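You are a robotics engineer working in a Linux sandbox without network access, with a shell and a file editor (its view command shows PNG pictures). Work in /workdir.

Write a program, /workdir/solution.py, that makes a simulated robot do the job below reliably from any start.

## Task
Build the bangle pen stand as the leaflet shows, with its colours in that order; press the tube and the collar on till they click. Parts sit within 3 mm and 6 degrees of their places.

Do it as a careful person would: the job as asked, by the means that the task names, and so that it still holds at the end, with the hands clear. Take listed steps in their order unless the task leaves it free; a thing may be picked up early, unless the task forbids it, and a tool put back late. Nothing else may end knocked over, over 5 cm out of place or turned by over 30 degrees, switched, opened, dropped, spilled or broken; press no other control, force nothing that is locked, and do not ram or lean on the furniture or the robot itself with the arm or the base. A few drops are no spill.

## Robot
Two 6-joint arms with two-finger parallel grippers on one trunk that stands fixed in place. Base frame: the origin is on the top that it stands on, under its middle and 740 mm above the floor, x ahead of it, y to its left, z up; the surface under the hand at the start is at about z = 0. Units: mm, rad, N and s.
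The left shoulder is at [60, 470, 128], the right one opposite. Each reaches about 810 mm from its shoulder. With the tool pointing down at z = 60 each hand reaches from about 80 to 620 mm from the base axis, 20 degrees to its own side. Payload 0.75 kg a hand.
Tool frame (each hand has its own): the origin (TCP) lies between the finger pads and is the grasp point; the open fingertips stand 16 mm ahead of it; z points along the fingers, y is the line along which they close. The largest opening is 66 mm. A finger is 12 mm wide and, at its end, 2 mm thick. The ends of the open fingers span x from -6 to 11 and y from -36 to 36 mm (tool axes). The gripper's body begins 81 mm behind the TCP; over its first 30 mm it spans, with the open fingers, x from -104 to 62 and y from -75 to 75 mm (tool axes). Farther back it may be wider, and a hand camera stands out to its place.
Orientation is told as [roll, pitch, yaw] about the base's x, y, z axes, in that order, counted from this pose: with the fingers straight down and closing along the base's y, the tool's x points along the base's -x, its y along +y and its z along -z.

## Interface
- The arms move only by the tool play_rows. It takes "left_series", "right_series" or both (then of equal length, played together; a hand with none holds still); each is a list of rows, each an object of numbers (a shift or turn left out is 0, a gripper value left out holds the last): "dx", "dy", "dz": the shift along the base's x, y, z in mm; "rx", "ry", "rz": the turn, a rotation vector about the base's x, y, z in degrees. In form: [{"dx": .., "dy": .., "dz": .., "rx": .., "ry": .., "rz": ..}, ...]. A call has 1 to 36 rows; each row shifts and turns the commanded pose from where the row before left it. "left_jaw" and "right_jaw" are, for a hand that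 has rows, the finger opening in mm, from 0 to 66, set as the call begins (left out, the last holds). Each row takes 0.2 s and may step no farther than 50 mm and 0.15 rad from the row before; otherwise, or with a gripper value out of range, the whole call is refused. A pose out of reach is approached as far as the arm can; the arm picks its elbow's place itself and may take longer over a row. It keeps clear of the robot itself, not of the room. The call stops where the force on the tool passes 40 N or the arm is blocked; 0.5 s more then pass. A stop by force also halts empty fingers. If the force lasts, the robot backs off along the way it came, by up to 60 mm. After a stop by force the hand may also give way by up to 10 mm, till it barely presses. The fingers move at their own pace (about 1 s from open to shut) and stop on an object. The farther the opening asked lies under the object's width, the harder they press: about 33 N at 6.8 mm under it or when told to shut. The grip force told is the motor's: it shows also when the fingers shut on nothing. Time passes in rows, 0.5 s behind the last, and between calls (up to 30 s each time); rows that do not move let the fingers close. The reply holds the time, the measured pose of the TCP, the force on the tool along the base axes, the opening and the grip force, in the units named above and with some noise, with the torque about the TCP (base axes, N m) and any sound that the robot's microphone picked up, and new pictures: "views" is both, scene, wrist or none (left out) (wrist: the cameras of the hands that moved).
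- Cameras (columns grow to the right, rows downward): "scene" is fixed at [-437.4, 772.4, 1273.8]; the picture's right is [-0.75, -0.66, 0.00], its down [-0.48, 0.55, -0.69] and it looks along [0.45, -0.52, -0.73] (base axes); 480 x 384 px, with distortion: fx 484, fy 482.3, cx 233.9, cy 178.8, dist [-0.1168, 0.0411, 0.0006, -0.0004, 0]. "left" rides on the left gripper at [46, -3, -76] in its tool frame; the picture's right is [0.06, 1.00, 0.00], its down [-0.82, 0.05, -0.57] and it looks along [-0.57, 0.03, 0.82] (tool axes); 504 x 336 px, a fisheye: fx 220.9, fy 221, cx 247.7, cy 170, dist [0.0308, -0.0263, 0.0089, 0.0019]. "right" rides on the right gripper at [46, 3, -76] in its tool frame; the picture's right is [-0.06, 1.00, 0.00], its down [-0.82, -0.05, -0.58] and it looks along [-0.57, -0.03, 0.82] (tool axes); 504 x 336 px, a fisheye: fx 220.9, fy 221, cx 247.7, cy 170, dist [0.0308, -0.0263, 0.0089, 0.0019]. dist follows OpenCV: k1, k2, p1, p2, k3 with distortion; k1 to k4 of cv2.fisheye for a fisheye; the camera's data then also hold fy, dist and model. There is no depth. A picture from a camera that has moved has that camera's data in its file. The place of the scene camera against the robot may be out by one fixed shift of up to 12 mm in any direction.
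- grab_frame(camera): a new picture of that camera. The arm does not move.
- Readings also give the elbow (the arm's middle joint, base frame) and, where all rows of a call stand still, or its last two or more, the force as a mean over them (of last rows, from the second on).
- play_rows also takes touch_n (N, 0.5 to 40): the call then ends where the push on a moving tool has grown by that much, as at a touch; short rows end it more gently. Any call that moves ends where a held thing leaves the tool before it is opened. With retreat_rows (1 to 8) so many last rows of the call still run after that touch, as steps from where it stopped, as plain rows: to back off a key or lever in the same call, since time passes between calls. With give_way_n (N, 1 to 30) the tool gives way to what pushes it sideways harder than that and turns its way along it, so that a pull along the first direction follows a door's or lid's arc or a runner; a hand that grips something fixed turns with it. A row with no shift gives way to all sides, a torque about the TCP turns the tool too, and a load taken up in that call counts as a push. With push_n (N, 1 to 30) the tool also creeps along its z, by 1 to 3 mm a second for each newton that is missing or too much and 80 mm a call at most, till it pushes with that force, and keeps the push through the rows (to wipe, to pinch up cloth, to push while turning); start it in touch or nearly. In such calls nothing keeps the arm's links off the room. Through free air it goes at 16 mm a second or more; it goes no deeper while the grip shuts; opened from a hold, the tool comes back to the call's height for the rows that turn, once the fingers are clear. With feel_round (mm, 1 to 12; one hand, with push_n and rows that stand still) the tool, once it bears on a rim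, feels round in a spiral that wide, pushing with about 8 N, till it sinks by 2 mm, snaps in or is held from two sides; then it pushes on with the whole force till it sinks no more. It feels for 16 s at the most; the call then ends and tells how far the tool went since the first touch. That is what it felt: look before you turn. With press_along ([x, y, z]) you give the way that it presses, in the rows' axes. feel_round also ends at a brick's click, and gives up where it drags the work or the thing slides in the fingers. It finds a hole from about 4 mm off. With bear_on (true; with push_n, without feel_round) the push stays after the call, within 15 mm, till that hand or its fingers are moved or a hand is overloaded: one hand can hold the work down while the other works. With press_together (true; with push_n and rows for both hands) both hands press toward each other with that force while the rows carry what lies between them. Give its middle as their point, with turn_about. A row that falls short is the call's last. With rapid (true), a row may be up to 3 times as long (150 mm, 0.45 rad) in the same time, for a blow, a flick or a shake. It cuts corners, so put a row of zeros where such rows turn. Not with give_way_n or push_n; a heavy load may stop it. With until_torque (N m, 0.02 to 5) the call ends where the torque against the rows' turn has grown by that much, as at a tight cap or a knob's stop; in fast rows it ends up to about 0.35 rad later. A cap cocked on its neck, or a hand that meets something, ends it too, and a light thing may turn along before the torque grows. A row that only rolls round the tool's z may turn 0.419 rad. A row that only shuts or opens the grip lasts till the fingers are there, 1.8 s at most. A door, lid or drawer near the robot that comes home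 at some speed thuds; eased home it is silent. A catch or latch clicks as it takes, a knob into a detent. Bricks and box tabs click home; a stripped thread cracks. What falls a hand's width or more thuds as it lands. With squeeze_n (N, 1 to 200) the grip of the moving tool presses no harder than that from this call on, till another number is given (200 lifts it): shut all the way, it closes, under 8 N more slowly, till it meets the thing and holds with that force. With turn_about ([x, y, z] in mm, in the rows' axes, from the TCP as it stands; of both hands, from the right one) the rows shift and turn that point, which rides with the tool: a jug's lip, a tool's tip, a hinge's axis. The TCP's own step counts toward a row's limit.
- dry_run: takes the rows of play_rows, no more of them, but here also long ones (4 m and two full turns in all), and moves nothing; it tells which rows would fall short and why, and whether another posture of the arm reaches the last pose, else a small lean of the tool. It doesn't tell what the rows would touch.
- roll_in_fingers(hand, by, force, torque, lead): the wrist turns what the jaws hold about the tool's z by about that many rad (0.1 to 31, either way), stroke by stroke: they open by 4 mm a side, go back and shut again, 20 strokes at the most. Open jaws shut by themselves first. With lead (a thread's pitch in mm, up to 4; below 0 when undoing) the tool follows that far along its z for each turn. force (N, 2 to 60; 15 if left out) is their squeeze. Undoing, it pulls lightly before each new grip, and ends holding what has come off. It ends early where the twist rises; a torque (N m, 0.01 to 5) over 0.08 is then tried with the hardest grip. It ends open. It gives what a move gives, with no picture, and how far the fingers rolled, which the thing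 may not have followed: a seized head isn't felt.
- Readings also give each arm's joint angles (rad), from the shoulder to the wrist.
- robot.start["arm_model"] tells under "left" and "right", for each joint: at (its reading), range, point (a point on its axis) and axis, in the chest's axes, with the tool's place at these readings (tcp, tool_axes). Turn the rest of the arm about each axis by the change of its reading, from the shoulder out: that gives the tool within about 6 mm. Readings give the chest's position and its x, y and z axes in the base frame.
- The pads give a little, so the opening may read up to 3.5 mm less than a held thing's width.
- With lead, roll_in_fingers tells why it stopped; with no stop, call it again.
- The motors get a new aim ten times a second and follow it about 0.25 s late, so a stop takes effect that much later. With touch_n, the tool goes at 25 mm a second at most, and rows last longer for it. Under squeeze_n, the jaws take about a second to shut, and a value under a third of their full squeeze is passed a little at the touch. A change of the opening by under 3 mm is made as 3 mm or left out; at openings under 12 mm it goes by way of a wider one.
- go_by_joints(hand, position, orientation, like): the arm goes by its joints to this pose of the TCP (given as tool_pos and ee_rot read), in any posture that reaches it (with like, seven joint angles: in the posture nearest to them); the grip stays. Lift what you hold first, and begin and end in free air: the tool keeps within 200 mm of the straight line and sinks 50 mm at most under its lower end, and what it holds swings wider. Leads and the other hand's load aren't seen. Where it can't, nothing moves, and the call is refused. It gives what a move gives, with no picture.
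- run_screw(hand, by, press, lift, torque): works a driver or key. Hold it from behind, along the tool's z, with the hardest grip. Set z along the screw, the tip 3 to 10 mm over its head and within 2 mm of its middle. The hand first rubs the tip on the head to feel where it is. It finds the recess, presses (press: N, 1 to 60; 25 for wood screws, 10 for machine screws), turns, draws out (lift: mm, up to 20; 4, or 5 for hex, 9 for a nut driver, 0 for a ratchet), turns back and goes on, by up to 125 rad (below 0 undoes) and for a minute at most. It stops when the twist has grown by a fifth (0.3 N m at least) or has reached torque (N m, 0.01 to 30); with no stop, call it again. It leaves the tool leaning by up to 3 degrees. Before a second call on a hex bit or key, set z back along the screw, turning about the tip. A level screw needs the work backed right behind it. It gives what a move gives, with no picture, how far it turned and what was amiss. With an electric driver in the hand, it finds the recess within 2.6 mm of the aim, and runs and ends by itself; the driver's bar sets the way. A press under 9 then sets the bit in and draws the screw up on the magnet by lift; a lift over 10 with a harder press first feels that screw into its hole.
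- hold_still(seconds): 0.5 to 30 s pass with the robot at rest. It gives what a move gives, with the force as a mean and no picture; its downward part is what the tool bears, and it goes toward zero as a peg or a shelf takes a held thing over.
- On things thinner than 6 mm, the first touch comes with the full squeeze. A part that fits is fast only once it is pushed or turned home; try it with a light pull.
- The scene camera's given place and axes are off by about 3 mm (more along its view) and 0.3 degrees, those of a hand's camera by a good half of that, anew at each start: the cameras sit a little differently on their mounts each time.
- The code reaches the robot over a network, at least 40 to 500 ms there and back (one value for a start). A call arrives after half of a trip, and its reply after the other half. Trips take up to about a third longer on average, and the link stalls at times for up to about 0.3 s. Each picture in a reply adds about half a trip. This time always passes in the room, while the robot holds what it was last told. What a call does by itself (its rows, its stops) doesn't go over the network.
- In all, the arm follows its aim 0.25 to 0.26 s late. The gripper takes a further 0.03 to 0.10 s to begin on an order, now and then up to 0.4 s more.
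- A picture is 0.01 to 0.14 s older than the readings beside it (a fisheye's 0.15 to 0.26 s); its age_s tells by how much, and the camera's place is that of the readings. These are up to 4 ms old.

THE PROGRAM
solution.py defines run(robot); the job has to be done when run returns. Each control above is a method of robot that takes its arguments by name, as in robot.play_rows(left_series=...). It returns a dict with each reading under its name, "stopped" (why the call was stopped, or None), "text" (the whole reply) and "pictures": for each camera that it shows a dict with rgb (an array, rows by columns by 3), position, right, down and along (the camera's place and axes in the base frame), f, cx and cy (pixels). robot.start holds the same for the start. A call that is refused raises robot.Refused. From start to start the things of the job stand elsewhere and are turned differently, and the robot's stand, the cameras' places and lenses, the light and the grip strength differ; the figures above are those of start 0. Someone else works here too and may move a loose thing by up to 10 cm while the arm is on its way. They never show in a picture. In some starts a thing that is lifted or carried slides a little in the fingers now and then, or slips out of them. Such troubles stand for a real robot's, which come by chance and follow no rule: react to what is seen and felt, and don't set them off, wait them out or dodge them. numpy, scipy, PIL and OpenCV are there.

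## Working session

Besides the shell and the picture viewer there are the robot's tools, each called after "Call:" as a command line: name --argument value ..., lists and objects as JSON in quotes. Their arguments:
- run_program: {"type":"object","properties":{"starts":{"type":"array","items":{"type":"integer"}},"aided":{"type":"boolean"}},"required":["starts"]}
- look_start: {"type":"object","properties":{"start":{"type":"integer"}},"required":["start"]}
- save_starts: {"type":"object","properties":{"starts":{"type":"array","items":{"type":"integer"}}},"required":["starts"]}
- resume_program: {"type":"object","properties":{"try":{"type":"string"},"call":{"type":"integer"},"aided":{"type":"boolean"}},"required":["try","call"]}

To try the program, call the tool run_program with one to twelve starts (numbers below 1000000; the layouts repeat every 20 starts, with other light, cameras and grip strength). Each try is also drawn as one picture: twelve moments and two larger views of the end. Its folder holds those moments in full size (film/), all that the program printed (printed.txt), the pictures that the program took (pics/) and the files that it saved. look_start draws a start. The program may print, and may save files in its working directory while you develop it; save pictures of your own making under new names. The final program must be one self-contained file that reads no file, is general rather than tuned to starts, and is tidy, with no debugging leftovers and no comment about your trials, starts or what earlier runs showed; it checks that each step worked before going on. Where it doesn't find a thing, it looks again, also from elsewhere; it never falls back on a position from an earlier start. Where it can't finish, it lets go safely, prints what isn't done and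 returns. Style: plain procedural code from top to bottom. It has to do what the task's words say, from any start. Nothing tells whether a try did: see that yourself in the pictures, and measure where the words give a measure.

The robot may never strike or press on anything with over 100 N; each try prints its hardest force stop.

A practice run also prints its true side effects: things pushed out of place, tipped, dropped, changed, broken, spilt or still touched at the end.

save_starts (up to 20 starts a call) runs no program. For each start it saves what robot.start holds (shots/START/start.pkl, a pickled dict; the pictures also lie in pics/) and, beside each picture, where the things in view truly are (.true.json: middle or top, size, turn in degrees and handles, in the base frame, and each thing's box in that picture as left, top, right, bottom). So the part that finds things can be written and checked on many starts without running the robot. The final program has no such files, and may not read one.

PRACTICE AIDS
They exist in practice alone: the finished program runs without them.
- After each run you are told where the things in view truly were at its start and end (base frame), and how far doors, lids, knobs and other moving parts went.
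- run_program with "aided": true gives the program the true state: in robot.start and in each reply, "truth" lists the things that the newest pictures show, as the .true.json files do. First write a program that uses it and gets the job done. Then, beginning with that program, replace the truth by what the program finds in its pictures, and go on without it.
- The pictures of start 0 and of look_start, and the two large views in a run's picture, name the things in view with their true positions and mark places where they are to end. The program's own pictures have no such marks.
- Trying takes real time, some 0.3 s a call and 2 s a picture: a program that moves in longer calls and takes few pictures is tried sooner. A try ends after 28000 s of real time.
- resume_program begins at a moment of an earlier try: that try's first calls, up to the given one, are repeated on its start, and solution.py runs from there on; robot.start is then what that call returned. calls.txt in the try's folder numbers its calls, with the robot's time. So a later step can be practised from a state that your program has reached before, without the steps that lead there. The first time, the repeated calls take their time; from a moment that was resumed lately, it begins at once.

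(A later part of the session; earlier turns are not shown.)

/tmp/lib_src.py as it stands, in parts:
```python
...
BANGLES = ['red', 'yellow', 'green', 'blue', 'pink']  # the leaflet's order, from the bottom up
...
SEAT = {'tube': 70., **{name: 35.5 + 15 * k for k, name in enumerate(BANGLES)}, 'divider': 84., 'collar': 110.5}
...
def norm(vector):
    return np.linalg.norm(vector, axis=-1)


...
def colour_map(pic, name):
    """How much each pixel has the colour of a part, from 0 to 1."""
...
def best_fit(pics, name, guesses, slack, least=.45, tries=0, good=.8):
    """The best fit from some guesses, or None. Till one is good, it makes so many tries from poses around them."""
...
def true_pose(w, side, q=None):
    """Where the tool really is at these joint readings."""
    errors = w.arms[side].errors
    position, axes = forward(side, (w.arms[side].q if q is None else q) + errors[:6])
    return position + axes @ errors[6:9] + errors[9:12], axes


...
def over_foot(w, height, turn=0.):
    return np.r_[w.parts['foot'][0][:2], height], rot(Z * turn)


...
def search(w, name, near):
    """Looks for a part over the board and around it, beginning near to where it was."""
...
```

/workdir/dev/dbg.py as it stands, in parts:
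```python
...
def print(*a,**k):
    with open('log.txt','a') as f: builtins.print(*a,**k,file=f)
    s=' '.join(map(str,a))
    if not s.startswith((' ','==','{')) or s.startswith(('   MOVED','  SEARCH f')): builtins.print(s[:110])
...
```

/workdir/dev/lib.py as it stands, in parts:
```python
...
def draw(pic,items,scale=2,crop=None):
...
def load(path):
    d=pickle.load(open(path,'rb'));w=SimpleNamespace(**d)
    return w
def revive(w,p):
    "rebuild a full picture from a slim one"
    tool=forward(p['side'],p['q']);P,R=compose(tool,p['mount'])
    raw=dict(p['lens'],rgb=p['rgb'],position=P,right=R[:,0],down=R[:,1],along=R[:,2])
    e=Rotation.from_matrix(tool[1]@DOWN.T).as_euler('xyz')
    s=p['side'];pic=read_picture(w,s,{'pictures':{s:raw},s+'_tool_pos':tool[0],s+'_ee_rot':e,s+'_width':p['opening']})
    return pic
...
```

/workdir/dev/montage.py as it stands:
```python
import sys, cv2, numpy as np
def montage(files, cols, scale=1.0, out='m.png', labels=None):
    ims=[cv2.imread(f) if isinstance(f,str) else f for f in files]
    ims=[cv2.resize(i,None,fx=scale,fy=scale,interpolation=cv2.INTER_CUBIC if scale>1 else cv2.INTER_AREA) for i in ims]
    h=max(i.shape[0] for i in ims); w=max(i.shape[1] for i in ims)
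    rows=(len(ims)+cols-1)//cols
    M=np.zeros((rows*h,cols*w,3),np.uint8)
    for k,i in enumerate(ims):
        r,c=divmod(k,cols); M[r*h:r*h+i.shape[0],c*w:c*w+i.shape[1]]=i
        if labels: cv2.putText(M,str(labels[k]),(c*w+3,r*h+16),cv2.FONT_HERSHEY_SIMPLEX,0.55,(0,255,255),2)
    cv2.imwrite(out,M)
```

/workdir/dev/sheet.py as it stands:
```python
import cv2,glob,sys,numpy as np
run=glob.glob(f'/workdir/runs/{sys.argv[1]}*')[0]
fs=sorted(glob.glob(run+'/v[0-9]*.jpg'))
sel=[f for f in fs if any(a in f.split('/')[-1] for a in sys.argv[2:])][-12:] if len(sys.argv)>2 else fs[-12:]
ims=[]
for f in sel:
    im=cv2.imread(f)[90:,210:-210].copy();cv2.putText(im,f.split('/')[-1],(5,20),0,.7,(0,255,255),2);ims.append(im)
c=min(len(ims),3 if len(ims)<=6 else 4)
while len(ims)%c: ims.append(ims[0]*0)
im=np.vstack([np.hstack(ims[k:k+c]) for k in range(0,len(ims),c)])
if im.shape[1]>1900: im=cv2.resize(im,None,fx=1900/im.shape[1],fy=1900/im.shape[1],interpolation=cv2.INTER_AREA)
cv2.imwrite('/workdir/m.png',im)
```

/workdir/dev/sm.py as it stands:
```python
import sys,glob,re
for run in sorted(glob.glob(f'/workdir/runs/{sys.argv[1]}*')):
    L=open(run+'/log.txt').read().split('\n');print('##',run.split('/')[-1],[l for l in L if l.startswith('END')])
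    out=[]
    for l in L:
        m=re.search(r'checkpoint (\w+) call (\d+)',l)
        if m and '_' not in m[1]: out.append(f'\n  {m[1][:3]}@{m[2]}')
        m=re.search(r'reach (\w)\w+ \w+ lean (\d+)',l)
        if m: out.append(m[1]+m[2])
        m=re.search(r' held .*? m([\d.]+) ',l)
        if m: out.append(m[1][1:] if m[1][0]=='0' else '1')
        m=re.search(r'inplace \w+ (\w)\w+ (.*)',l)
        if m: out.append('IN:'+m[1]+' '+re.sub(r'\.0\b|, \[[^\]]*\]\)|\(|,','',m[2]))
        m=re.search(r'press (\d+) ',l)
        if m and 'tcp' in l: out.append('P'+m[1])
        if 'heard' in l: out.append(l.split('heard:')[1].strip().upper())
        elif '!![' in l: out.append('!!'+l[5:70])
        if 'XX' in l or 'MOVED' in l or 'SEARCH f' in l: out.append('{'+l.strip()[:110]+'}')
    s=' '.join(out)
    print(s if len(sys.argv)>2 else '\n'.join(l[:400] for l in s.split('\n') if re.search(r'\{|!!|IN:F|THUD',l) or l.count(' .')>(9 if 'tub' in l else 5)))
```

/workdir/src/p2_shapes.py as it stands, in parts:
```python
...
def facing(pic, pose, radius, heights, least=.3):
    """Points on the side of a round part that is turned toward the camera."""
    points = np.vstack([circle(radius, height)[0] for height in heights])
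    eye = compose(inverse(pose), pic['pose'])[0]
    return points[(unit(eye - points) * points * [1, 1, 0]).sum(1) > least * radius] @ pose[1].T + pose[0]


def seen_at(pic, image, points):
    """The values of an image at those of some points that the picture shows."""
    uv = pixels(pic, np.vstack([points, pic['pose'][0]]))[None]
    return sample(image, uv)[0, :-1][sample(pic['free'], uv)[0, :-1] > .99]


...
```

Call:
run_program --starts '[114,115,116,117,118,119,120,121]' --aided true

```text
start 114: the simulator could not run this start; take another

start 115: the simulator could not run this start; take another

start 116: the program ran to its end; ended at 798 s after 334 calls; force stops 0; side effects: none; picture: runs/023_start116/film.png
truly, at the start (base frame, mm): red silk bangle middle [253.0, 210.0, 20.0], turned -90.0 degrees; yellow silk bangle middle [110.0, -51.0, 8.0], turned 93.0 degrees; green silk bangle middle [272.0, -155.0, 20.0], turned 1.0 degrees; blue silk bangle middle [155.0, 238.0, 20.0], turned 19.0 degrees; pink silk bangle middle [189.0, -212.0, 20.0], turned 71.0 degrees; card divider middle [351.0, -85.0, 58.0], turned -93.0 degrees; card tube middle [401.0, -3.0, 37.0], turned 176.0 degrees; pearl collar middle [411.0, -229.0, 18.0], turned 28.0 degrees; purple silk bangle middle [363.0, 190.0, 20.0], turned -90.0 degrees; round foot middle [253.0, -10.0, 25.0], turned -90.0 degrees; cream work board middle [293.0, -10.0, 10.0], turned -90.0 degrees; pen stand leaflet middle [576.0, -9.0, 133.0], turned -90.0 degrees
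truly, at the end (base frame, mm): red silk bangle middle [251.0, -9.0, 36.0], turned -88.0 degrees; yellow silk bangle middle [252.0, -10.0, 51.0], turned 42.0 degrees; green silk bangle middle [252.0, -10.0, 66.0], turned -9.0 degrees; blue silk bangle middle [252.0, -8.0, 81.0], turned 20.0 degrees; pink silk bangle middle [253.0, -9.0, 96.0], turned 81.0 degrees; card divider middle [252.0, -9.0, 84.0], turned -88.0 degrees; card tube middle [252.0, -9.0, 70.0], turned 46.0 degrees; pearl collar middle [252.0, -9.0, 110.0], turned -43.0 degrees; purple silk bangle middle [363.0, 190.0, 20.0], turned -90.0 degrees; thin bangle middle [306.0, 670.0, 18.0], turned -90.0 degrees; thin bangle middle [208.0, 670.0, 18.0], turned -90.0 degrees; bangle rest middle [208.0, 670.0, 8.0], turned -90.0 degrees; round foot middle [252.0, -9.0, 25.0], turned -91.0 degrees; cream work board middle [293.0, -10.0, 10.0], turned -90.0 degrees; thin bangle middle [110.0, 670.0, 18.0], turned -90.0 degrees
   MOVED red [251.6 207.3  19.6] [209.  163.9  19.9] ([211.0, 166.0, 20.0], 0, -89.0, [12.0, 27.0])
END calls 334 t 798.4 built 9

start 117: the simulator could not run this start; take another

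start 118: the program ran to its end; ended at 655 s after 311 calls; force stops 0; side effects: none; picture: runs/023_start118/film.png
truly, at the start (base frame, mm): red silk bangle middle [366.0, -60.0, 20.0], turned -173.0 degrees; yellow silk bangle middle [175.0, -189.0, 20.0], turned -124.0 degrees; green silk bangle middle [303.0, -205.0, 20.0], turned -90.0 degrees; blue silk bangle middle [182.0, 187.0, 20.0], turned -102.0 degrees; pink silk bangle middle [121.0, -97.0, 8.0], turned -104.0 degrees; card divider middle [387.0, -202.0, 58.0], turned -104.0 degrees; card tube middle [368.0, 62.0, 37.0], turned 170.0 degrees; pearl collar middle [373.0, -280.0, 18.0], turned -90.0 degrees; purple silk bangle middle [363.0, 140.0, 20.0], turned -90.0 degrees; round foot middle [253.0, -60.0, 25.0], turned -90.0 degrees; cream work board middle [293.0, -60.0, 10.0], turned -90.0 degrees; pen stand leaflet middle [556.0, -7.0, 133.0], turned -91.0 degrees
truly, at the end (base frame, mm): red silk bangle middle [254.0, -59.0, 36.0], turned -152.0 degrees; yellow silk bangle middle [254.0, -59.0, 51.0], turned -124.0 degrees; green silk bangle middle [253.0, -59.0, 66.0], turned -60.0 degrees; blue silk bangle middle [253.0, -59.0, 81.0], turned -102.0 degrees; pink silk bangle middle [253.0, -58.0, 96.0], turned 156.0 degrees; card divider middle [253.0, -59.0, 84.0], turned -89.0 degrees; card tube middle [253.0, -59.0, 70.0], turned -27.0 degrees; pearl collar middle [253.0, -59.0, 110.0], turned -50.0 degrees; purple silk bangle middle [363.0, 140.0, 20.0], turned -90.0 degrees; thin bangle middle [306.0, 620.0, 18.0], turned -90.0 degrees; thin bangle middle [208.0, 620.0, 18.0], turned -90.0 degrees; bangle rest middle [208.0, 620.0, 8.0], turned -90.0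 degrees; round foot middle [253.0, -59.0, 25.0], turned -90.0 degrees; cream work board middle [293.0, -60.0, 10.0], turned -90.0 degrees; tight pompom middle [338.0, 725.0, 17.0], turned -90.0 degrees; hanging ring middle [258.0, 725.0, 4.0], turned -90.0 degrees
END calls 311 t 654.9 built 9

start 119: the simulator could not run this start; take another

start 120: the program ran to its end; ended at 771 s after 329 calls; force stops 0; side effects: none; picture: runs/023_start120/film.png
truly, at the start (base frame, mm): red silk bangle middle [323.0, 157.0, 20.0], turned -19.0 degrees; yellow silk bangle middle [174.0, -173.0, 14.0], turned -24.0 degrees; green silk bangle middle [438.0, -20.0, 20.0], turned 14.0 degrees; blue silk bangle middle [177.0, 63.0, 14.0], turned 64.0 degrees; pink silk bangle middle [280.0, -223.0, 20.0], turned -168.0 degrees; card divider middle [433.0, 65.0, 58.0], turned -107.0 degrees; card tube middle [424.0, 165.0, 37.0], turned 155.0 degrees; pearl collar middle [447.0, -120.0, 18.0], turned 36.0 degrees; round foot middle [303.0, 40.0, 25.0], turned -90.0 degrees; purple silk bangle middle [413.0, 240.0, 20.0], turned -90.0 degrees; cream work board middle [343.0, 40.0, 10.0], turned -90.0 degrees; pen stand leaflet middle [621.0, 24.0, 133.0], turned -86.0 degrees
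truly, at the end (base frame, mm): red silk bangle middle [303.0, 41.0, 36.0], turned -19.0 degrees; yellow silk bangle middle [303.0, 42.0, 51.0], turned 22.0 degrees; green silk bangle middle [303.0, 41.0, 66.0], turned 24.0 degrees; blue silk bangle middle [303.0, 41.0, 81.0], turned 94.0 degrees; pink silk bangle middle [303.0, 40.0, 96.0], turned -147.0 degrees; card divider middle [302.0, 41.0, 84.0], turned -179.0 degrees; card tube middle [303.0, 41.0, 70.0], turned 148.0 degrees; pearl collar middle [303.0, 41.0, 110.0], turned 65.0 degrees; purple silk bangle middle [413.0, 240.0, 20.0], turned -90.0 degrees; round foot middle [303.0, 41.0, 25.0], turned -90.0 degrees; cream work board middle [343.0, 40.0, 10.0], turned -90.0 degrees; thin bangle middle [258.0, 720.0, 18.0], turned -90.0 degrees; bangle rest middle [258.0, 720.0, 8.0], turned -90.0 degrees
   MOVED yellow [ 174.9 -167.9   11.6] [ 169.7 -179.4    6.1] ([174.0, -173.0, 14.0], 12, -24.0, [-2.0, 29.0])
   MOVED yellow [ 169.7 -179.4    6.1] [ 169.  -225.8    8.4] ([167.0, -231.0, 8.0], 0, 1.0, [0.0, 15.0])
END calls 329 t 771.4 built 9

start 121: the program ran to its end; ended at 952 s after 384 calls; force stops 0; side effects: none; picture: runs/023_start121/film.png
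truly, at the start (base frame, mm): red silk bangle middle [203.0, 260.0, 20.0], turned -90.0 degrees; yellow silk bangle middle [71.0, -105.0, 8.0], turned -178.0 degrees; green silk bangle middle [307.0, -31.0, 20.0], turned -178.0 degrees; blue silk bangle middle [93.0, 134.0, 16.0], turned 162.0 degrees; pink silk bangle middle [99.0, -222.0, 16.0], turned -87.0 degrees; card divider middle [245.0, 156.0, 58.0], turned -101.0 degrees; card tube middle [356.0, 111.0, 37.0], turned 91.0 degrees; pearl collar middle [345.0, -175.0, 18.0], turned -105.0 degrees; pen stand leaflet middle [529.0, 30.0, 133.0], turned -92.0 degrees; purple silk bangle middle [313.0, 240.0, 20.0], turned -90.0 degrees; cream work board middle [243.0, 40.0, 10.0], turned -90.0 degrees; round foot middle [203.0, 40.0, 25.0], turned -90.0 degrees
truly, at the end (base frame, mm): red silk bangle middle [202.0, 39.0, 36.0], turned -122.0 degrees; yellow silk bangle middle [203.0, 37.0, 51.0], turned -78.0 degrees; green silk bangle middle [203.0, 39.0, 66.0], turned -158.0 degrees; blue silk bangle middle [202.0, 38.0, 81.0], turned 173.0 degrees; pink silk bangle middle [202.0, 38.0, 96.0], turned 163.0 degrees; card divider middle [202.0, 39.0, 84.0], turned -90.0 degrees; card tube middle [202.0, 38.0, 70.0], turned 79.0 degrees; pearl collar middle [202.0, 38.0, 110.0], turned -75.0 degrees; purple silk bangle middle [313.0, 240.0, 20.0], turned -90.0 degrees; cream work board middle [243.0, 40.0, 10.0], turned -90.0 degrees; round foot middle [202.0, 38.0, 25.0], turned -90.0 degrees; thin bangle middle [256.0, 720.0, 18.0], turned -90.0 degrees; pen stand leaflet middle [529.0, 30.0, 133.0], turned -92.0 degrees; bangle rest middle [158.0, 720.0, 8.0], turned -90.0 degrees
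   MOVED collar [ 340.4 -176.8   17.5] [385.6 207.9  18.1] ([345.0, -175.0, 18.0], 0, -105.0, [12.0, 23.0])
NOT IN PLACE yellow 142
   MOVED collar [383.6 201.2  22.2] [ 339.6 -176.6   19.7] ([345.0, -175.0, 18.0], 0, -105.0, [12.0, 23.0])
yellow: the yellow is not to be seen
END calls 384 t 951.7 built 9
```

```bash
cd /workdir && python3 dev/sm.py 023 && grep -n -A3 -B3 "MOVED collar\|inplace yellow" runs/023_start121/log.txt | cut -c1-220 | head -50; python3 dev/sheet.py 023_start121 yellow
```

```text
## 023_start114 []

## 023_start115 []
  yel@108 r0 {SEARCH found 112 [ 263.2 -197.3   12.9] ax[ 0.1 -0.1 57.3] ([261.0, -195.0, 20.0], 0, 145.0, [12.0, 27.0])} IN:F 0.00 [261 -195 20] 0 145 [254 -59 25] 0 -89 r0 .69 .83 .78 .57
## 023_start116 ['END calls 334 t 798.4 built 9']
  red@62 l0 {MOVED red [251.6 207.3  19.6] [209.  163.9  19.9] ([211.0, 166.0, 20.0], 0, -89.0, [12.0, 27.0])} l0 .84 .82 .83 .62 IN:T 0.95 [252 -10 36] 0 -89 [253 -10 25] 0 -91 
## 023_start117 []

## 023_start118 ['END calls 311 t 654.9 built 9']

## 023_start119 []

## 023_start120 ['END calls 329 t 771.4 built 9']
  tub@17 l90 .90 {MOVED yellow [ 174.9 -167.9   11.6] [ 169.7 -179.4    6.1] ([174.0, -173.0, 14.0], 12, -24.0, [-2.0, 29.0])} .86 .83 .94 .95 .91 SNAP IN:T [ 1.2  1.5 67.7] [-0.7  0.5 -8.6] m0.76 v0.99 [303 40 70] 0 148 [303 40 25] 0 -90 
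  yel@102 r7 {MOVED yellow [ 169.7 -179.4    6.1] [ 169.  -225.8    8.4] ([167.0, -231.0, 8.0], 0, 1.0, [0.0, 15.0])} r7 .83 .74 .75 .55 IN:T 1.00 [303 41 51] 0 22 [303 40 25] 0 -90 
## 023_start121 ['END calls 384 t 951.7 built 9']
  red@70 l0 {MOVED collar [ 340.4 -176.8   17.5] [385.6 207.9  18.1] ([345.0, -175.0, 18.0], 0, -105.0, [12.0, 23.0])} .78 .74 .77 .61 IN:T 0.94 [202 41 36] 0 -121 [203 40 25] 0 -90 
  yel@109 r0 .84 .73 .70 .45 IN:F 0.44 [203 39 51] 0 -77 [202 40 25] 0 -89 {MOVED collar [383.6 201.2  22.2] [ 339.6 -176.6   19.7] ([345.0, -175.0, 18.0], 0, -105.0, [12.0, 23.0])} {XX search the yellow is not to be seen} IN:T 0.95 [203 39 51] 0 -77 [202 40 25] 0 -89 
31-== checkpoint red call 70 t 203.7
32-  reach left red lean 0
33-  [73] refit red ('[200.2 258.7  19.1] ax[-0.1  0.  57.3]', array([ 0.3, -0.1, -0.3]), 0.8, 0.99) ([203.0, 260.0, 20.0], 0, -90.0, [12.0, 27.0])
34:   MOVED collar [ 340.4 -176.8   17.5] [385.6 207.9  18.1] ([345.0, -175.0, 18.0], 0, -105.0, [12.0, 23.0])
35-  [75] refit red ('[200.3 258.8  19.1] ax[-0.2  0.1 57.3]', array([ 0.3, -0.2, -0.4]), 0.74, 0.99) ([203.0, 260.0, 20.0], 0, -90.0, [12.0, 27.0])
36-   [79] glide 0.6 [-0.1  0.1  0.6]
37-   closed [80] tcp [198.7 258.7  31.3] lag [-0.2  2.6 -5.1] F [1.5, -2.7, 2.8] w 57.6 15.9
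--
66-   [137] glide -2.3 [-0.4  0.6 -2.3]
67-   [138] glide 0.3 [ 0.1 -0.3  0.3]
68-   axis [-1.  0.]
69:  [142] inplace yellow False 0.44 ([203.0, 39.0, 51.0], 0, -77.0, [43.0, 58.0]) ([202.0, 40.0, 25.0], 0, -89.0, [12.0, 38.0])
70-NOT IN PLACE yellow 142
71-  SEARCH yellow [  66.5 -106.7    6.2]
72:   MOVED collar [383.6 201.2  22.2] [ 339.6 -176.6   19.7] ([345.0, -175.0, 18.0], 0, -105.0, [12.0, 23.0])
73-   XX search the yellow is not to be seen
74-yellow: the yellow is not to be seen
75-   axis [-0.8 -0.1]
76:  [214] inplace yellow True 0.95 ([203.0, 39.0, 51.0], 0, -77.0, [43.0, 58.0]) ([202.0, 40.0, 25.0], 0, -89.0, [12.0, 38.0])
77-== checkpoint green call 214 t 548.8
78-  reach right green lean 0
79-  [217] refit green ('[302.7 -32.8  19.3] ax[-0.   0.  57.3]', array([-0.4,  0. , -0.3]), 0.72, 0.99) ([307.0, -31.0, 20.0], 0, -178.0, [12.0, 27.0])
```

View /workdir/m.png

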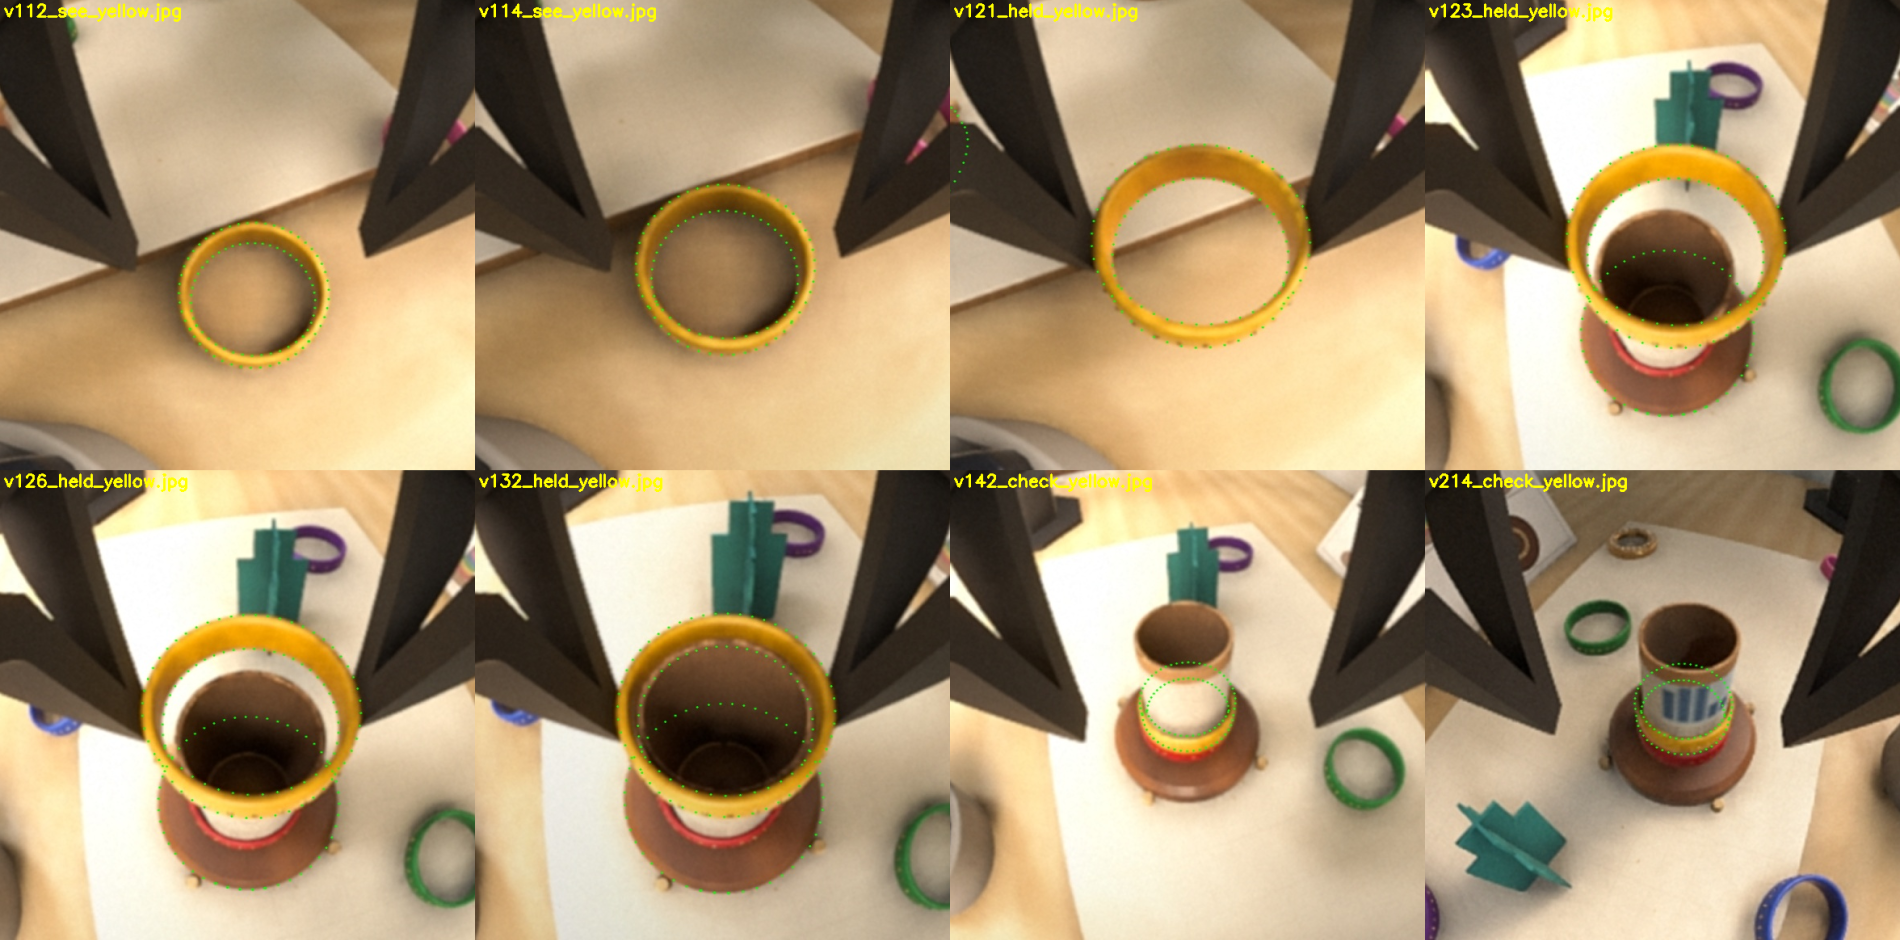

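```bash
cd /workdir && for s in 114 115 117 119; do echo "#### $s"; ls -la --time-style=full-iso runs/023_start$s | awk '{print $7,$9}' | sort | sed -n '2,3p;$p'; ls runs/023_start$s | grep -v "^v" | tr '\n' ' '; echo; tail -n 6 runs/023_start$s/log.txt | cut -c1-200; done; free -g; nproc
```

```text
#### 114
20:06:37.431988693 solution.py
20:06:37.750402135 printed.txt
20:29:32.200315215 log.txt
ck_blue.pkl ck_green.pkl ck_pink.pkl ck_press_tube.pkl ck_put_blue.pkl ck_put_green.pkl ck_put_red.pkl ck_put_tube.pkl ck_put_yellow.pkl ck_red.pkl ck_tube.pkl ck_yellow.pkl log.txt pics printed.txt solution.py 
  [209] held l blue [ 1.5 -2.2  6.3] ax[  7.4  -0.1 -56.8] m0.58 v0.79 | rel [  0.8  -0.2 113.6] ax[-4.7  2.9 57. ] w 56.9 ([305.0, -10.0, 108.0], 3, 154.0, [99.0, 118.0])
   [212] glide -1.6 [-0.1  0.7 -1.6]
   [214] glide 4.8 [ 1.  -1.6  4.8]
   axis [ 0.8 -1.4]
  [218] inplace blue True 0.99 ([304.0, -11.0, 81.0], 0, 155.0, [73.0, 88.0]) ([304.0, -11.0, 25.0], 0, -90.0, [12.0, 38.0])
== checkpoint pink call 218 t 491.2
#### 115
20:06:20.159609112 solution.py
20:06:41.084376790 ..
20:16:47.104349574 .link
ck_press_tube.pkl ck_put_red.pkl ck_put_tube.pkl ck_put_yellow.pkl ck_red.pkl ck_tube.pkl ck_yellow.pkl log.txt pics printed.txt solution.py 
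   [129] glide 0.0 [ 0.4 -0.2  0. ]
  [130] held r yellow [-0.2 -0.9 11.2] ax[ -0.6  -0.1 -57.3] m0.78 v0.83 | rel [  1.2   0.4 128.8] ax[ 0.3  1.5 57.3] w 57.6 ([254.0, -60.0, 128.0], 1, 155.0, [119.0, 136.0])
   axis [0.8 0.7]
   [135] glide -1.3 [-0.2 -0.3 -1.3]
  [136] held r yellow [-0.2 -0.9 12.1] ax[  0.6   0.2 -57.3] m0.57 v0.84 | rel [  0.6   0.6 107.1] ax[-0.4  0.5 57.3] w 57.6 ([253.0, -60.0, 107.0], 1, 155.0, [99.0, 115.0])
   [141] glide -1.3 [-0.3 -0.  -1.3]
#### 117
20:06:22.582731682 solution.py
20:06:22.902859605 printed.txt
20:10:59.960587276 .link
ck_green.pkl ck_press_tube.pkl ck_put_red.pkl ck_put_tube.pkl ck_put_yellow.pkl ck_red.pkl ck_tube.pkl ck_yellow.pkl log.txt pics printed.txt solution.py 
   [143] glide -1.0 [-0.5  0.2 -1. ]
   [148] glide 2.3 [ 0.9 -1.1  2.3]
   axis [ 0.1 -1.2]
  [152] inplace yellow True 0.95 ([303.0, -12.0, 51.0], 0, -165.0, [43.0, 58.0]) ([303.0, -11.0, 25.0], 0, -90.0, [12.0, 38.0])
== checkpoint green call 152 t 321.3
  reach right green lean 0
#### 119
20:06:19.673767237 solution.py
20:06:20.008377737 printed.txt
20:29:15.500315965 .link
ck_blue.pkl ck_green.pkl ck_pink.pkl ck_press_tube.pkl ck_put_blue.pkl ck_put_green.pkl ck_put_red.pkl ck_put_tube.pkl ck_put_yellow.pkl ck_red.pkl ck_tube.pkl ck_yellow.pkl log.txt pics printed.txt solution.py 
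   [200] glide 0.8 [-0.5 -0.4  0.8]
   [204] glide 3.8 [ 0.5 -1.6  3.8]
   axis [-0.3  0.5]
  [208] inplace blue True 1.00 ([302.0, 40.0, 81.0], 0, -72.0, [73.0, 88.0]) ([303.0, 41.0, 25.0], 0, -90.0, [12.0, 38.0])
== checkpoint pink call 208 t 543.1
  reach right pink lean 7
               total        used        free      shared  buff/cache   available
Mem:               3           0           3           0           0           3
Swap:              0           0           0
2
```

```bash
cd /workdir/dev && cat > s16.py <<'E'
from lib import *
w=load('/workdir/runs/023_start121/log.pkl')
P=np.array([385.6,207.9,18.1]);ims=[]
for k,p in enumerate(w.pics[16:45]):
    tcp=true_pose(w,p['side'],p['q'])[0]
    if norm(tcp[:2]-[200,258])<15 and len(ims)<2:
        pic=revive(w,p);pic['pose']=p['pose']
        f=best_fit([pic],'collar',[(P,np.eye(3))],[6,6,6,.2,.2,.01],.1);print(k,f)
        ims.append(draw(pic,[('collar',f.pose if f else (P,np.eye(3)))]))
cv2.imwrite('/workdir/m.png',np.hstack(ims)[:450])
E
python3 s16.py
```

```text
12 namespace(pose=(array([379.51, 205.74,  16.37]), array([[ 0.99, -0.  ,  0.14],
       [-0.  ,  1.  ,  0.06],
       [-0.14, -0.06,  0.99]])), view=np.float64(0.9859154929577465), match=np.float64(0.11816028961540305), count=np.float64(8.271220273078214))
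13 namespace(pose=(array([384.47, 205.47,  16.01]), array([[ 1.  ,  0.  ,  0.  ],
       [ 0.  ,  0.96, -0.27],
       [-0.  ,  0.27,  0.96]])), view=np.float64(0.9850746268656716), match=np.float64(0.10446237314821338), count=np.float64(6.8945166277820835))
```

View /workdir/m.png

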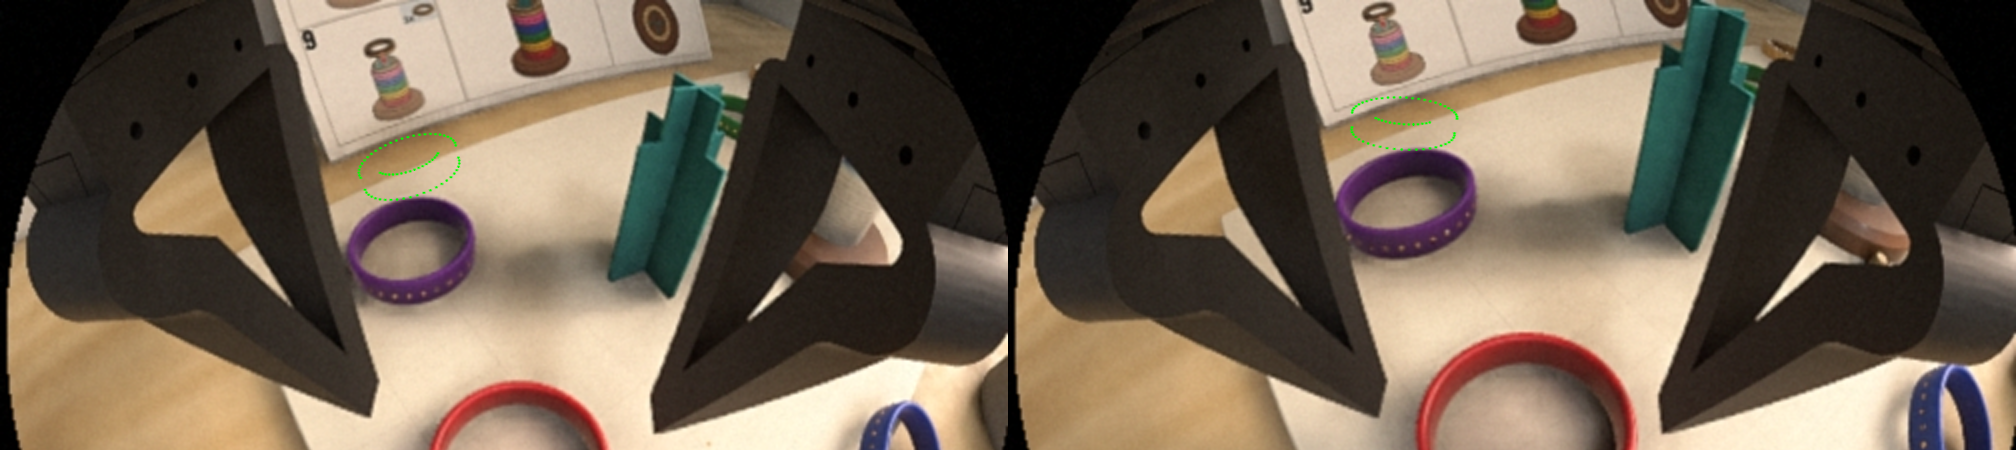

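```bash
cd /workdir && sed -n '/checkpoint yellow/,$p' runs/023_start115/log.txt | cut -c1-220 | head -24; head -1 runs/023_start115/log.txt | cut -c1-600; cat runs/023_start115/printed.txt; python3 dev/sheet.py 023_start115 see_yellow check_yellow
```

```text
== checkpoint yellow call 108 t 270.8
  reach right yellow lean 0
  [110] refit yellow None ([261.0, -195.0, 20.0], 0, 145.0, [12.0, 27.0])
  SEARCH yellow [ 175.9 -182.4   19.3]
  SEARCH found 112 [ 263.2 -197.3   12.9] ax[ 0.1 -0.1 57.3] ([261.0, -195.0, 20.0], 0, 145.0, [12.0, 27.0])
yellow: there is no room to take the yellow
   axis [0.9 0.4]
  [114] inplace yellow False 0.00 ([261.0, -195.0, 20.0], 0, 145.0, [12.0, 27.0]) ([254.0, -59.0, 25.0], 0, -89.0, [12.0, 38.0])
NOT IN PLACE yellow 114
  reach right yellow lean 0
  [116] refit yellow ('[ 260.9 -197.6   19.4] ax[-0.1 -0.3 57.3]', array([-0. ,  0. , -0.1]), 0.75, 0.99) ([261.0, -195.0, 20.0], 0, 145.0, [12.0, 27.0])
  [118] refit yellow ('[ 260.9 -197.8   19.9] ax[-0.1 -0.2 57.3]', array([-0. , -0.1,  0.4]), 0.68, 0.99) ([261.0, -195.0, 20.0], 0, 145.0, [12.0, 27.0])
   [122] glide -0.5 [-0.5 -0.3 -0.5]
   closed [123] tcp [ 260.6 -197.6   31.9] lag [-2.6 -0.5 -4.8] F [1.2, 2.8, 4.8] w 57.6 15.2
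  [125] held r yellow [-0.1 -0.8 11.9] ax[  0.6  -0.6 -57.3] m0.69 v0.84 | rel [   9.4 -135.    73. ] ax[-0.2 -1.4 57.3] w 57.6 ([263.0, -195.0, 72.0], 1, 144.0, [64.0, 80.0])
== checkpoint put_yellow call 125 t 303.2
  [127] held r yellow [-0.2 -0.7 10.7] ax[ -1.    0.2 -57.3] m0.83 v0.83 | rel [ -1.2  -0.  141.9] ax[ 0.6  1.8 57.3] w 57.6 ([251.0, -60.0, 140.0], 1, 155.0, [132.0, 148.0])
   axis [0.6 0.5]
   [129] glide 0.0 [ 0.4 -0.2  0. ]
  [130] held r yellow [-0.2 -0.9 11.2] ax[ -0.6  -0.1 -57.3] m0.78 v0.83 | rel [  1.2   0.4 128.8] ax[ 0.3  1.5 57.3] w 57.6 ([254.0, -60.0, 128.0], 1, 155.0, [119.0, 136.0])
   axis [0.8 0.7]
   [135] glide -1.3 [-0.2 -0.3 -1.3]
  [136] held r yellow [-0.2 -0.9 12.1] ax[  0.6   0.2 -57.3] m0.57 v0.84 | rel [  0.6   0.6 107.1] ax[-0.4  0.5 57.3] w 57.6 ([253.0, -60.0, 107.0], 1, 155.0, [99.0, 115.0])
   [141] glide -1.3 [-0.3 -0.  -1.3]
{'foot': array([253.8, -63.4,  25.1]), 'red': array([371.3, -51.4,  19.5]), 'yellow': array([ 176.1, -182.4,   19.4]), 'green': array([ 330.3, -172.2,   19.5]), 'blue': array([145.7,  27.1,  17.2]), 'pink': array([ 153. , -336.2,   15.3]), 'purple': array([365.3, 136. ,  19.6]), 'collar': array([ 382.4, -285.5,   17.5]), 'tube': array([301.4,  60.6,  36.9]), 'divider': array([ 431.9, -181.9,   57.6])}
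  SEARCH found 112 [ 263.2 -197.3   12.9] ax[ 0.1 -0.1 57.3] ([261.0, -195.0, 20.0], 0, 145.0, [12.0, 27.0])
yellow: there is no room to take the yellow
NOT IN PLACE yellow 114
```

View /workdir/m.png

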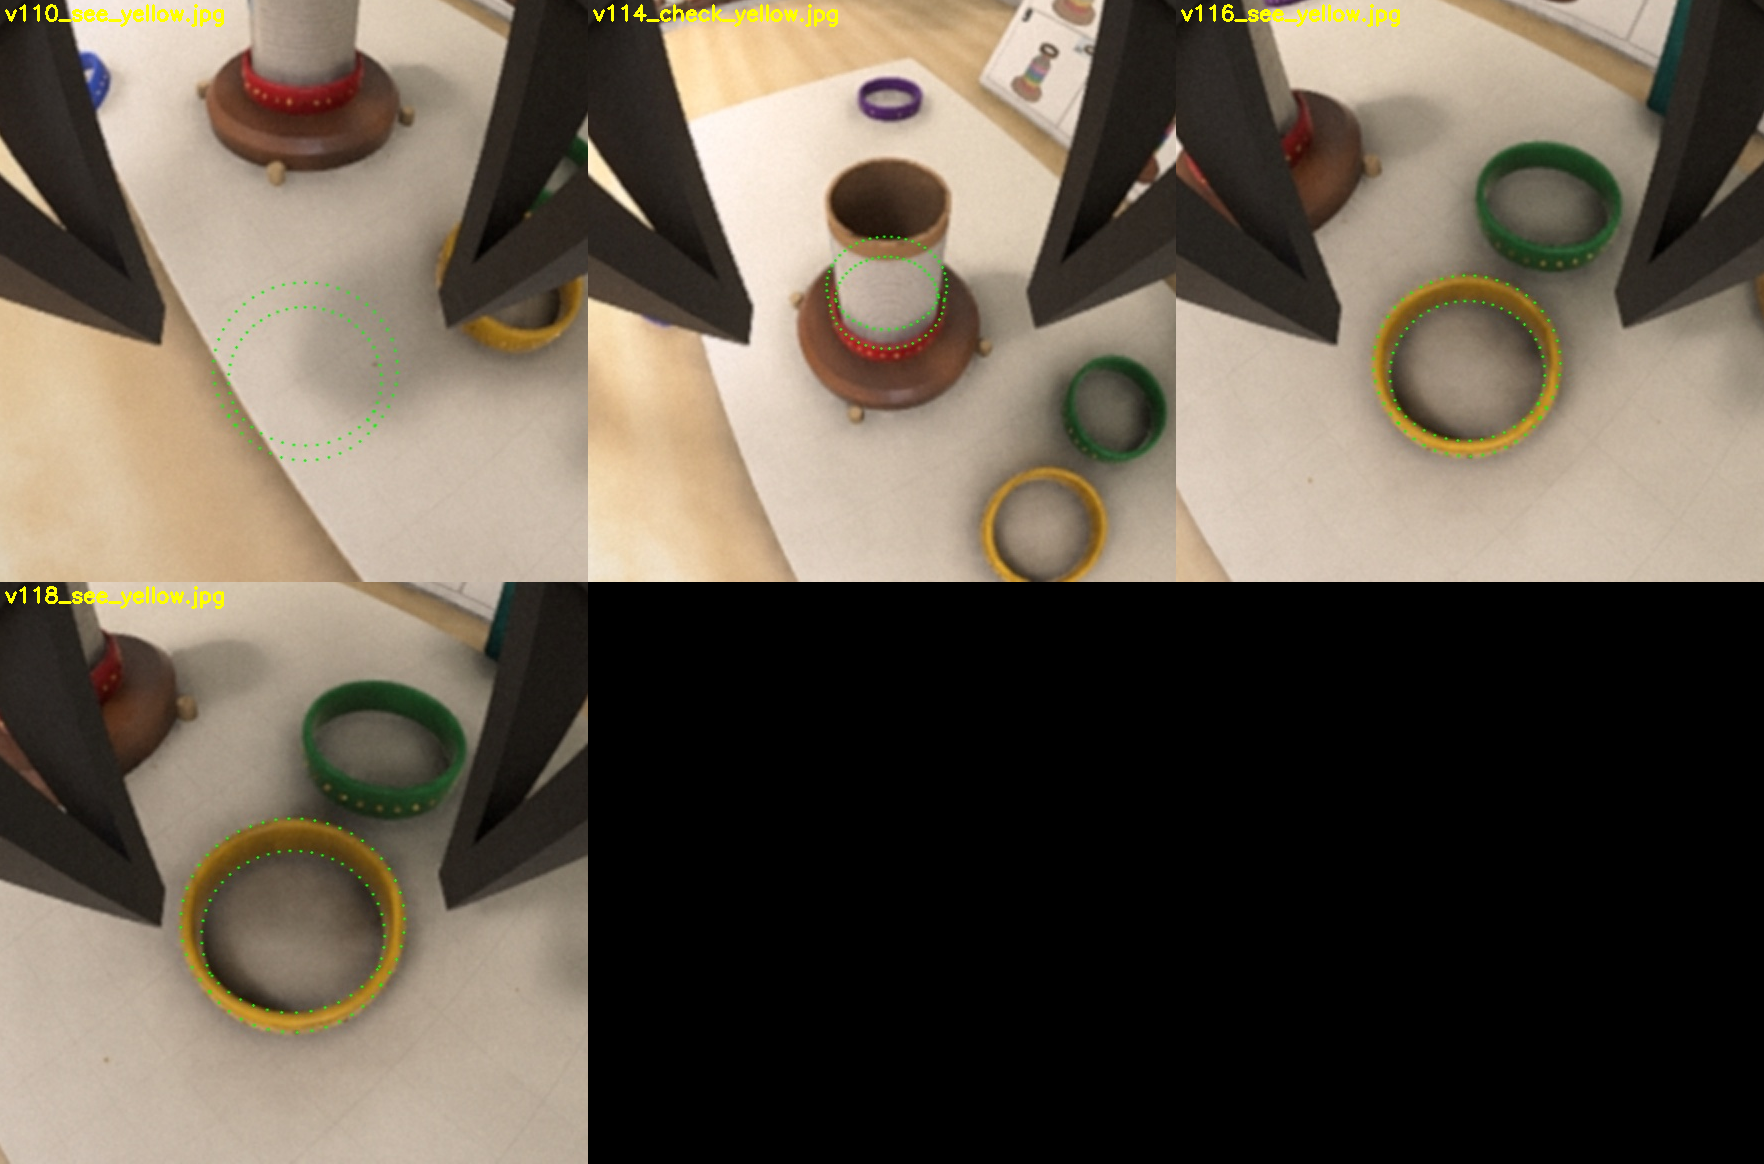

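```bash
cd /workdir/dev && cat > s17.py <<'E'
from lib import *
import re
A={n:[] for n in BANGLES};B={n:[] for n in BANGLES}
for d in sorted(glob.glob('/workdir/runs/02[1-9]*/log.pkl')):
    w=load(d);foot=w.parts['foot'][0];seen=set()
    for k,p in enumerate(w.pics):
        tcp=true_pose(w,p['side'],p['q'])[0]
        if k<16 or abs(tcp[2]-160)>6 or abs(norm((tcp-foot)[:2])-70)>6: continue
        pic=revive(w,p);pic['pose']=p['pose']
        v=[float(seen_at(pic, colour_map(pic, name), facing(pic, over_foot(w,SEAT[name]), 28, (1, 4, 7), .2)).mean()) for name in BANGLES]
        top=max([-1]+[i for i in range(5) if v[i]>.4 and (i<3 or v[2]>.2)])
        for i,n in enumerate(BANGLES):
            if i==top and n not in seen: A[n].append(v[i])
            if i>top: B[n].append(v[i])
        if top>=0 and top==4: seen.add('pink')
for n in BANGLES: print(n,np.round(sorted(A[n])[:5],2),np.round(sorted(B[n])[-5:],2))
E
python3 s17.py; cat > slides.py <<'E'
import sys,glob,re,numpy as np
for run in sorted(sum((glob.glob(f'/workdir/runs/{a}*/log.txt') for a in sys.argv[1:]),[])):
    last=None;out=[]
    for l in open(run):
        if 'closed' in l: last=None
        m=re.search(r'\[(\d+)\] held (\w) (\w+) \[(.*?)\] ax\[(.*?)\]',l)
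        if m:
            p=np.array((m[4]+' '+m[5]).split(),float)
            if last is not None and last[0]==m[2]+m[3]:
                d=p-last[1]
                if np.linalg.norm(d[:3])>3 or np.linalg.norm(d[3:])>6: out.append(f'{m[3]}@{m[1]} {np.linalg.norm(d[:3]):.0f}mm {np.linalg.norm(d[3:]):.0f}deg')
            last=m[2]+m[3],p
    print(run.split('/')[-2],out)
E
python3 slides.py 019 02
```

```text
red [0.95 0.96 0.96 0.99 0.99] [0. 0. 0. 0. 0.]
yellow [0.45 0.86 0.88 0.93 0.95] [0. 0. 0. 0. 0.]
green [0.89 0.95 0.96 0.96 0.97] [0. 0. 0. 0. 0.]
blue [0.99 0.99 1.   1.   1.  ] [0.15 0.17 0.18 0.2  0.21]
pink [0.64 0.89 0.92 0.99 0.99] [0. 0. 0. 0. 0.]
019_start101 []
019_start102 []
019_start103 []
019_start104 []
019_start105 []
019_start106 []
020_start106 ['tube@199 7mm 6deg']
021_start101 []
021_start102 ['yellow@150 5mm 5deg', 'divider@275 7mm 3deg']
021_start103 []
021_start106 ['tube@45 9mm 10deg', 'red@101 3mm 6deg', 'yellow@140 3mm 5deg', 'pink@240 4mm 4deg']
022_start113 ['tube@31 3mm 0deg', 'tube@46 3mm 2deg', 'red@98 5mm 7deg', 'yellow@134 3mm 6deg', 'blue@205 5mm 6deg', 'divider@259 4mm 0deg']
023_start114 ['yellow@136 9mm 9deg', 'blue@209 5mm 7deg']
023_start115 []
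023_start116 ['blue@198 4mm 7deg']
023_start117 []
023_start118 []
023_start119 ['blue@198 4mm 5deg']
023_start120 []
023_start121 ['pink@298 2mm 7deg']
```

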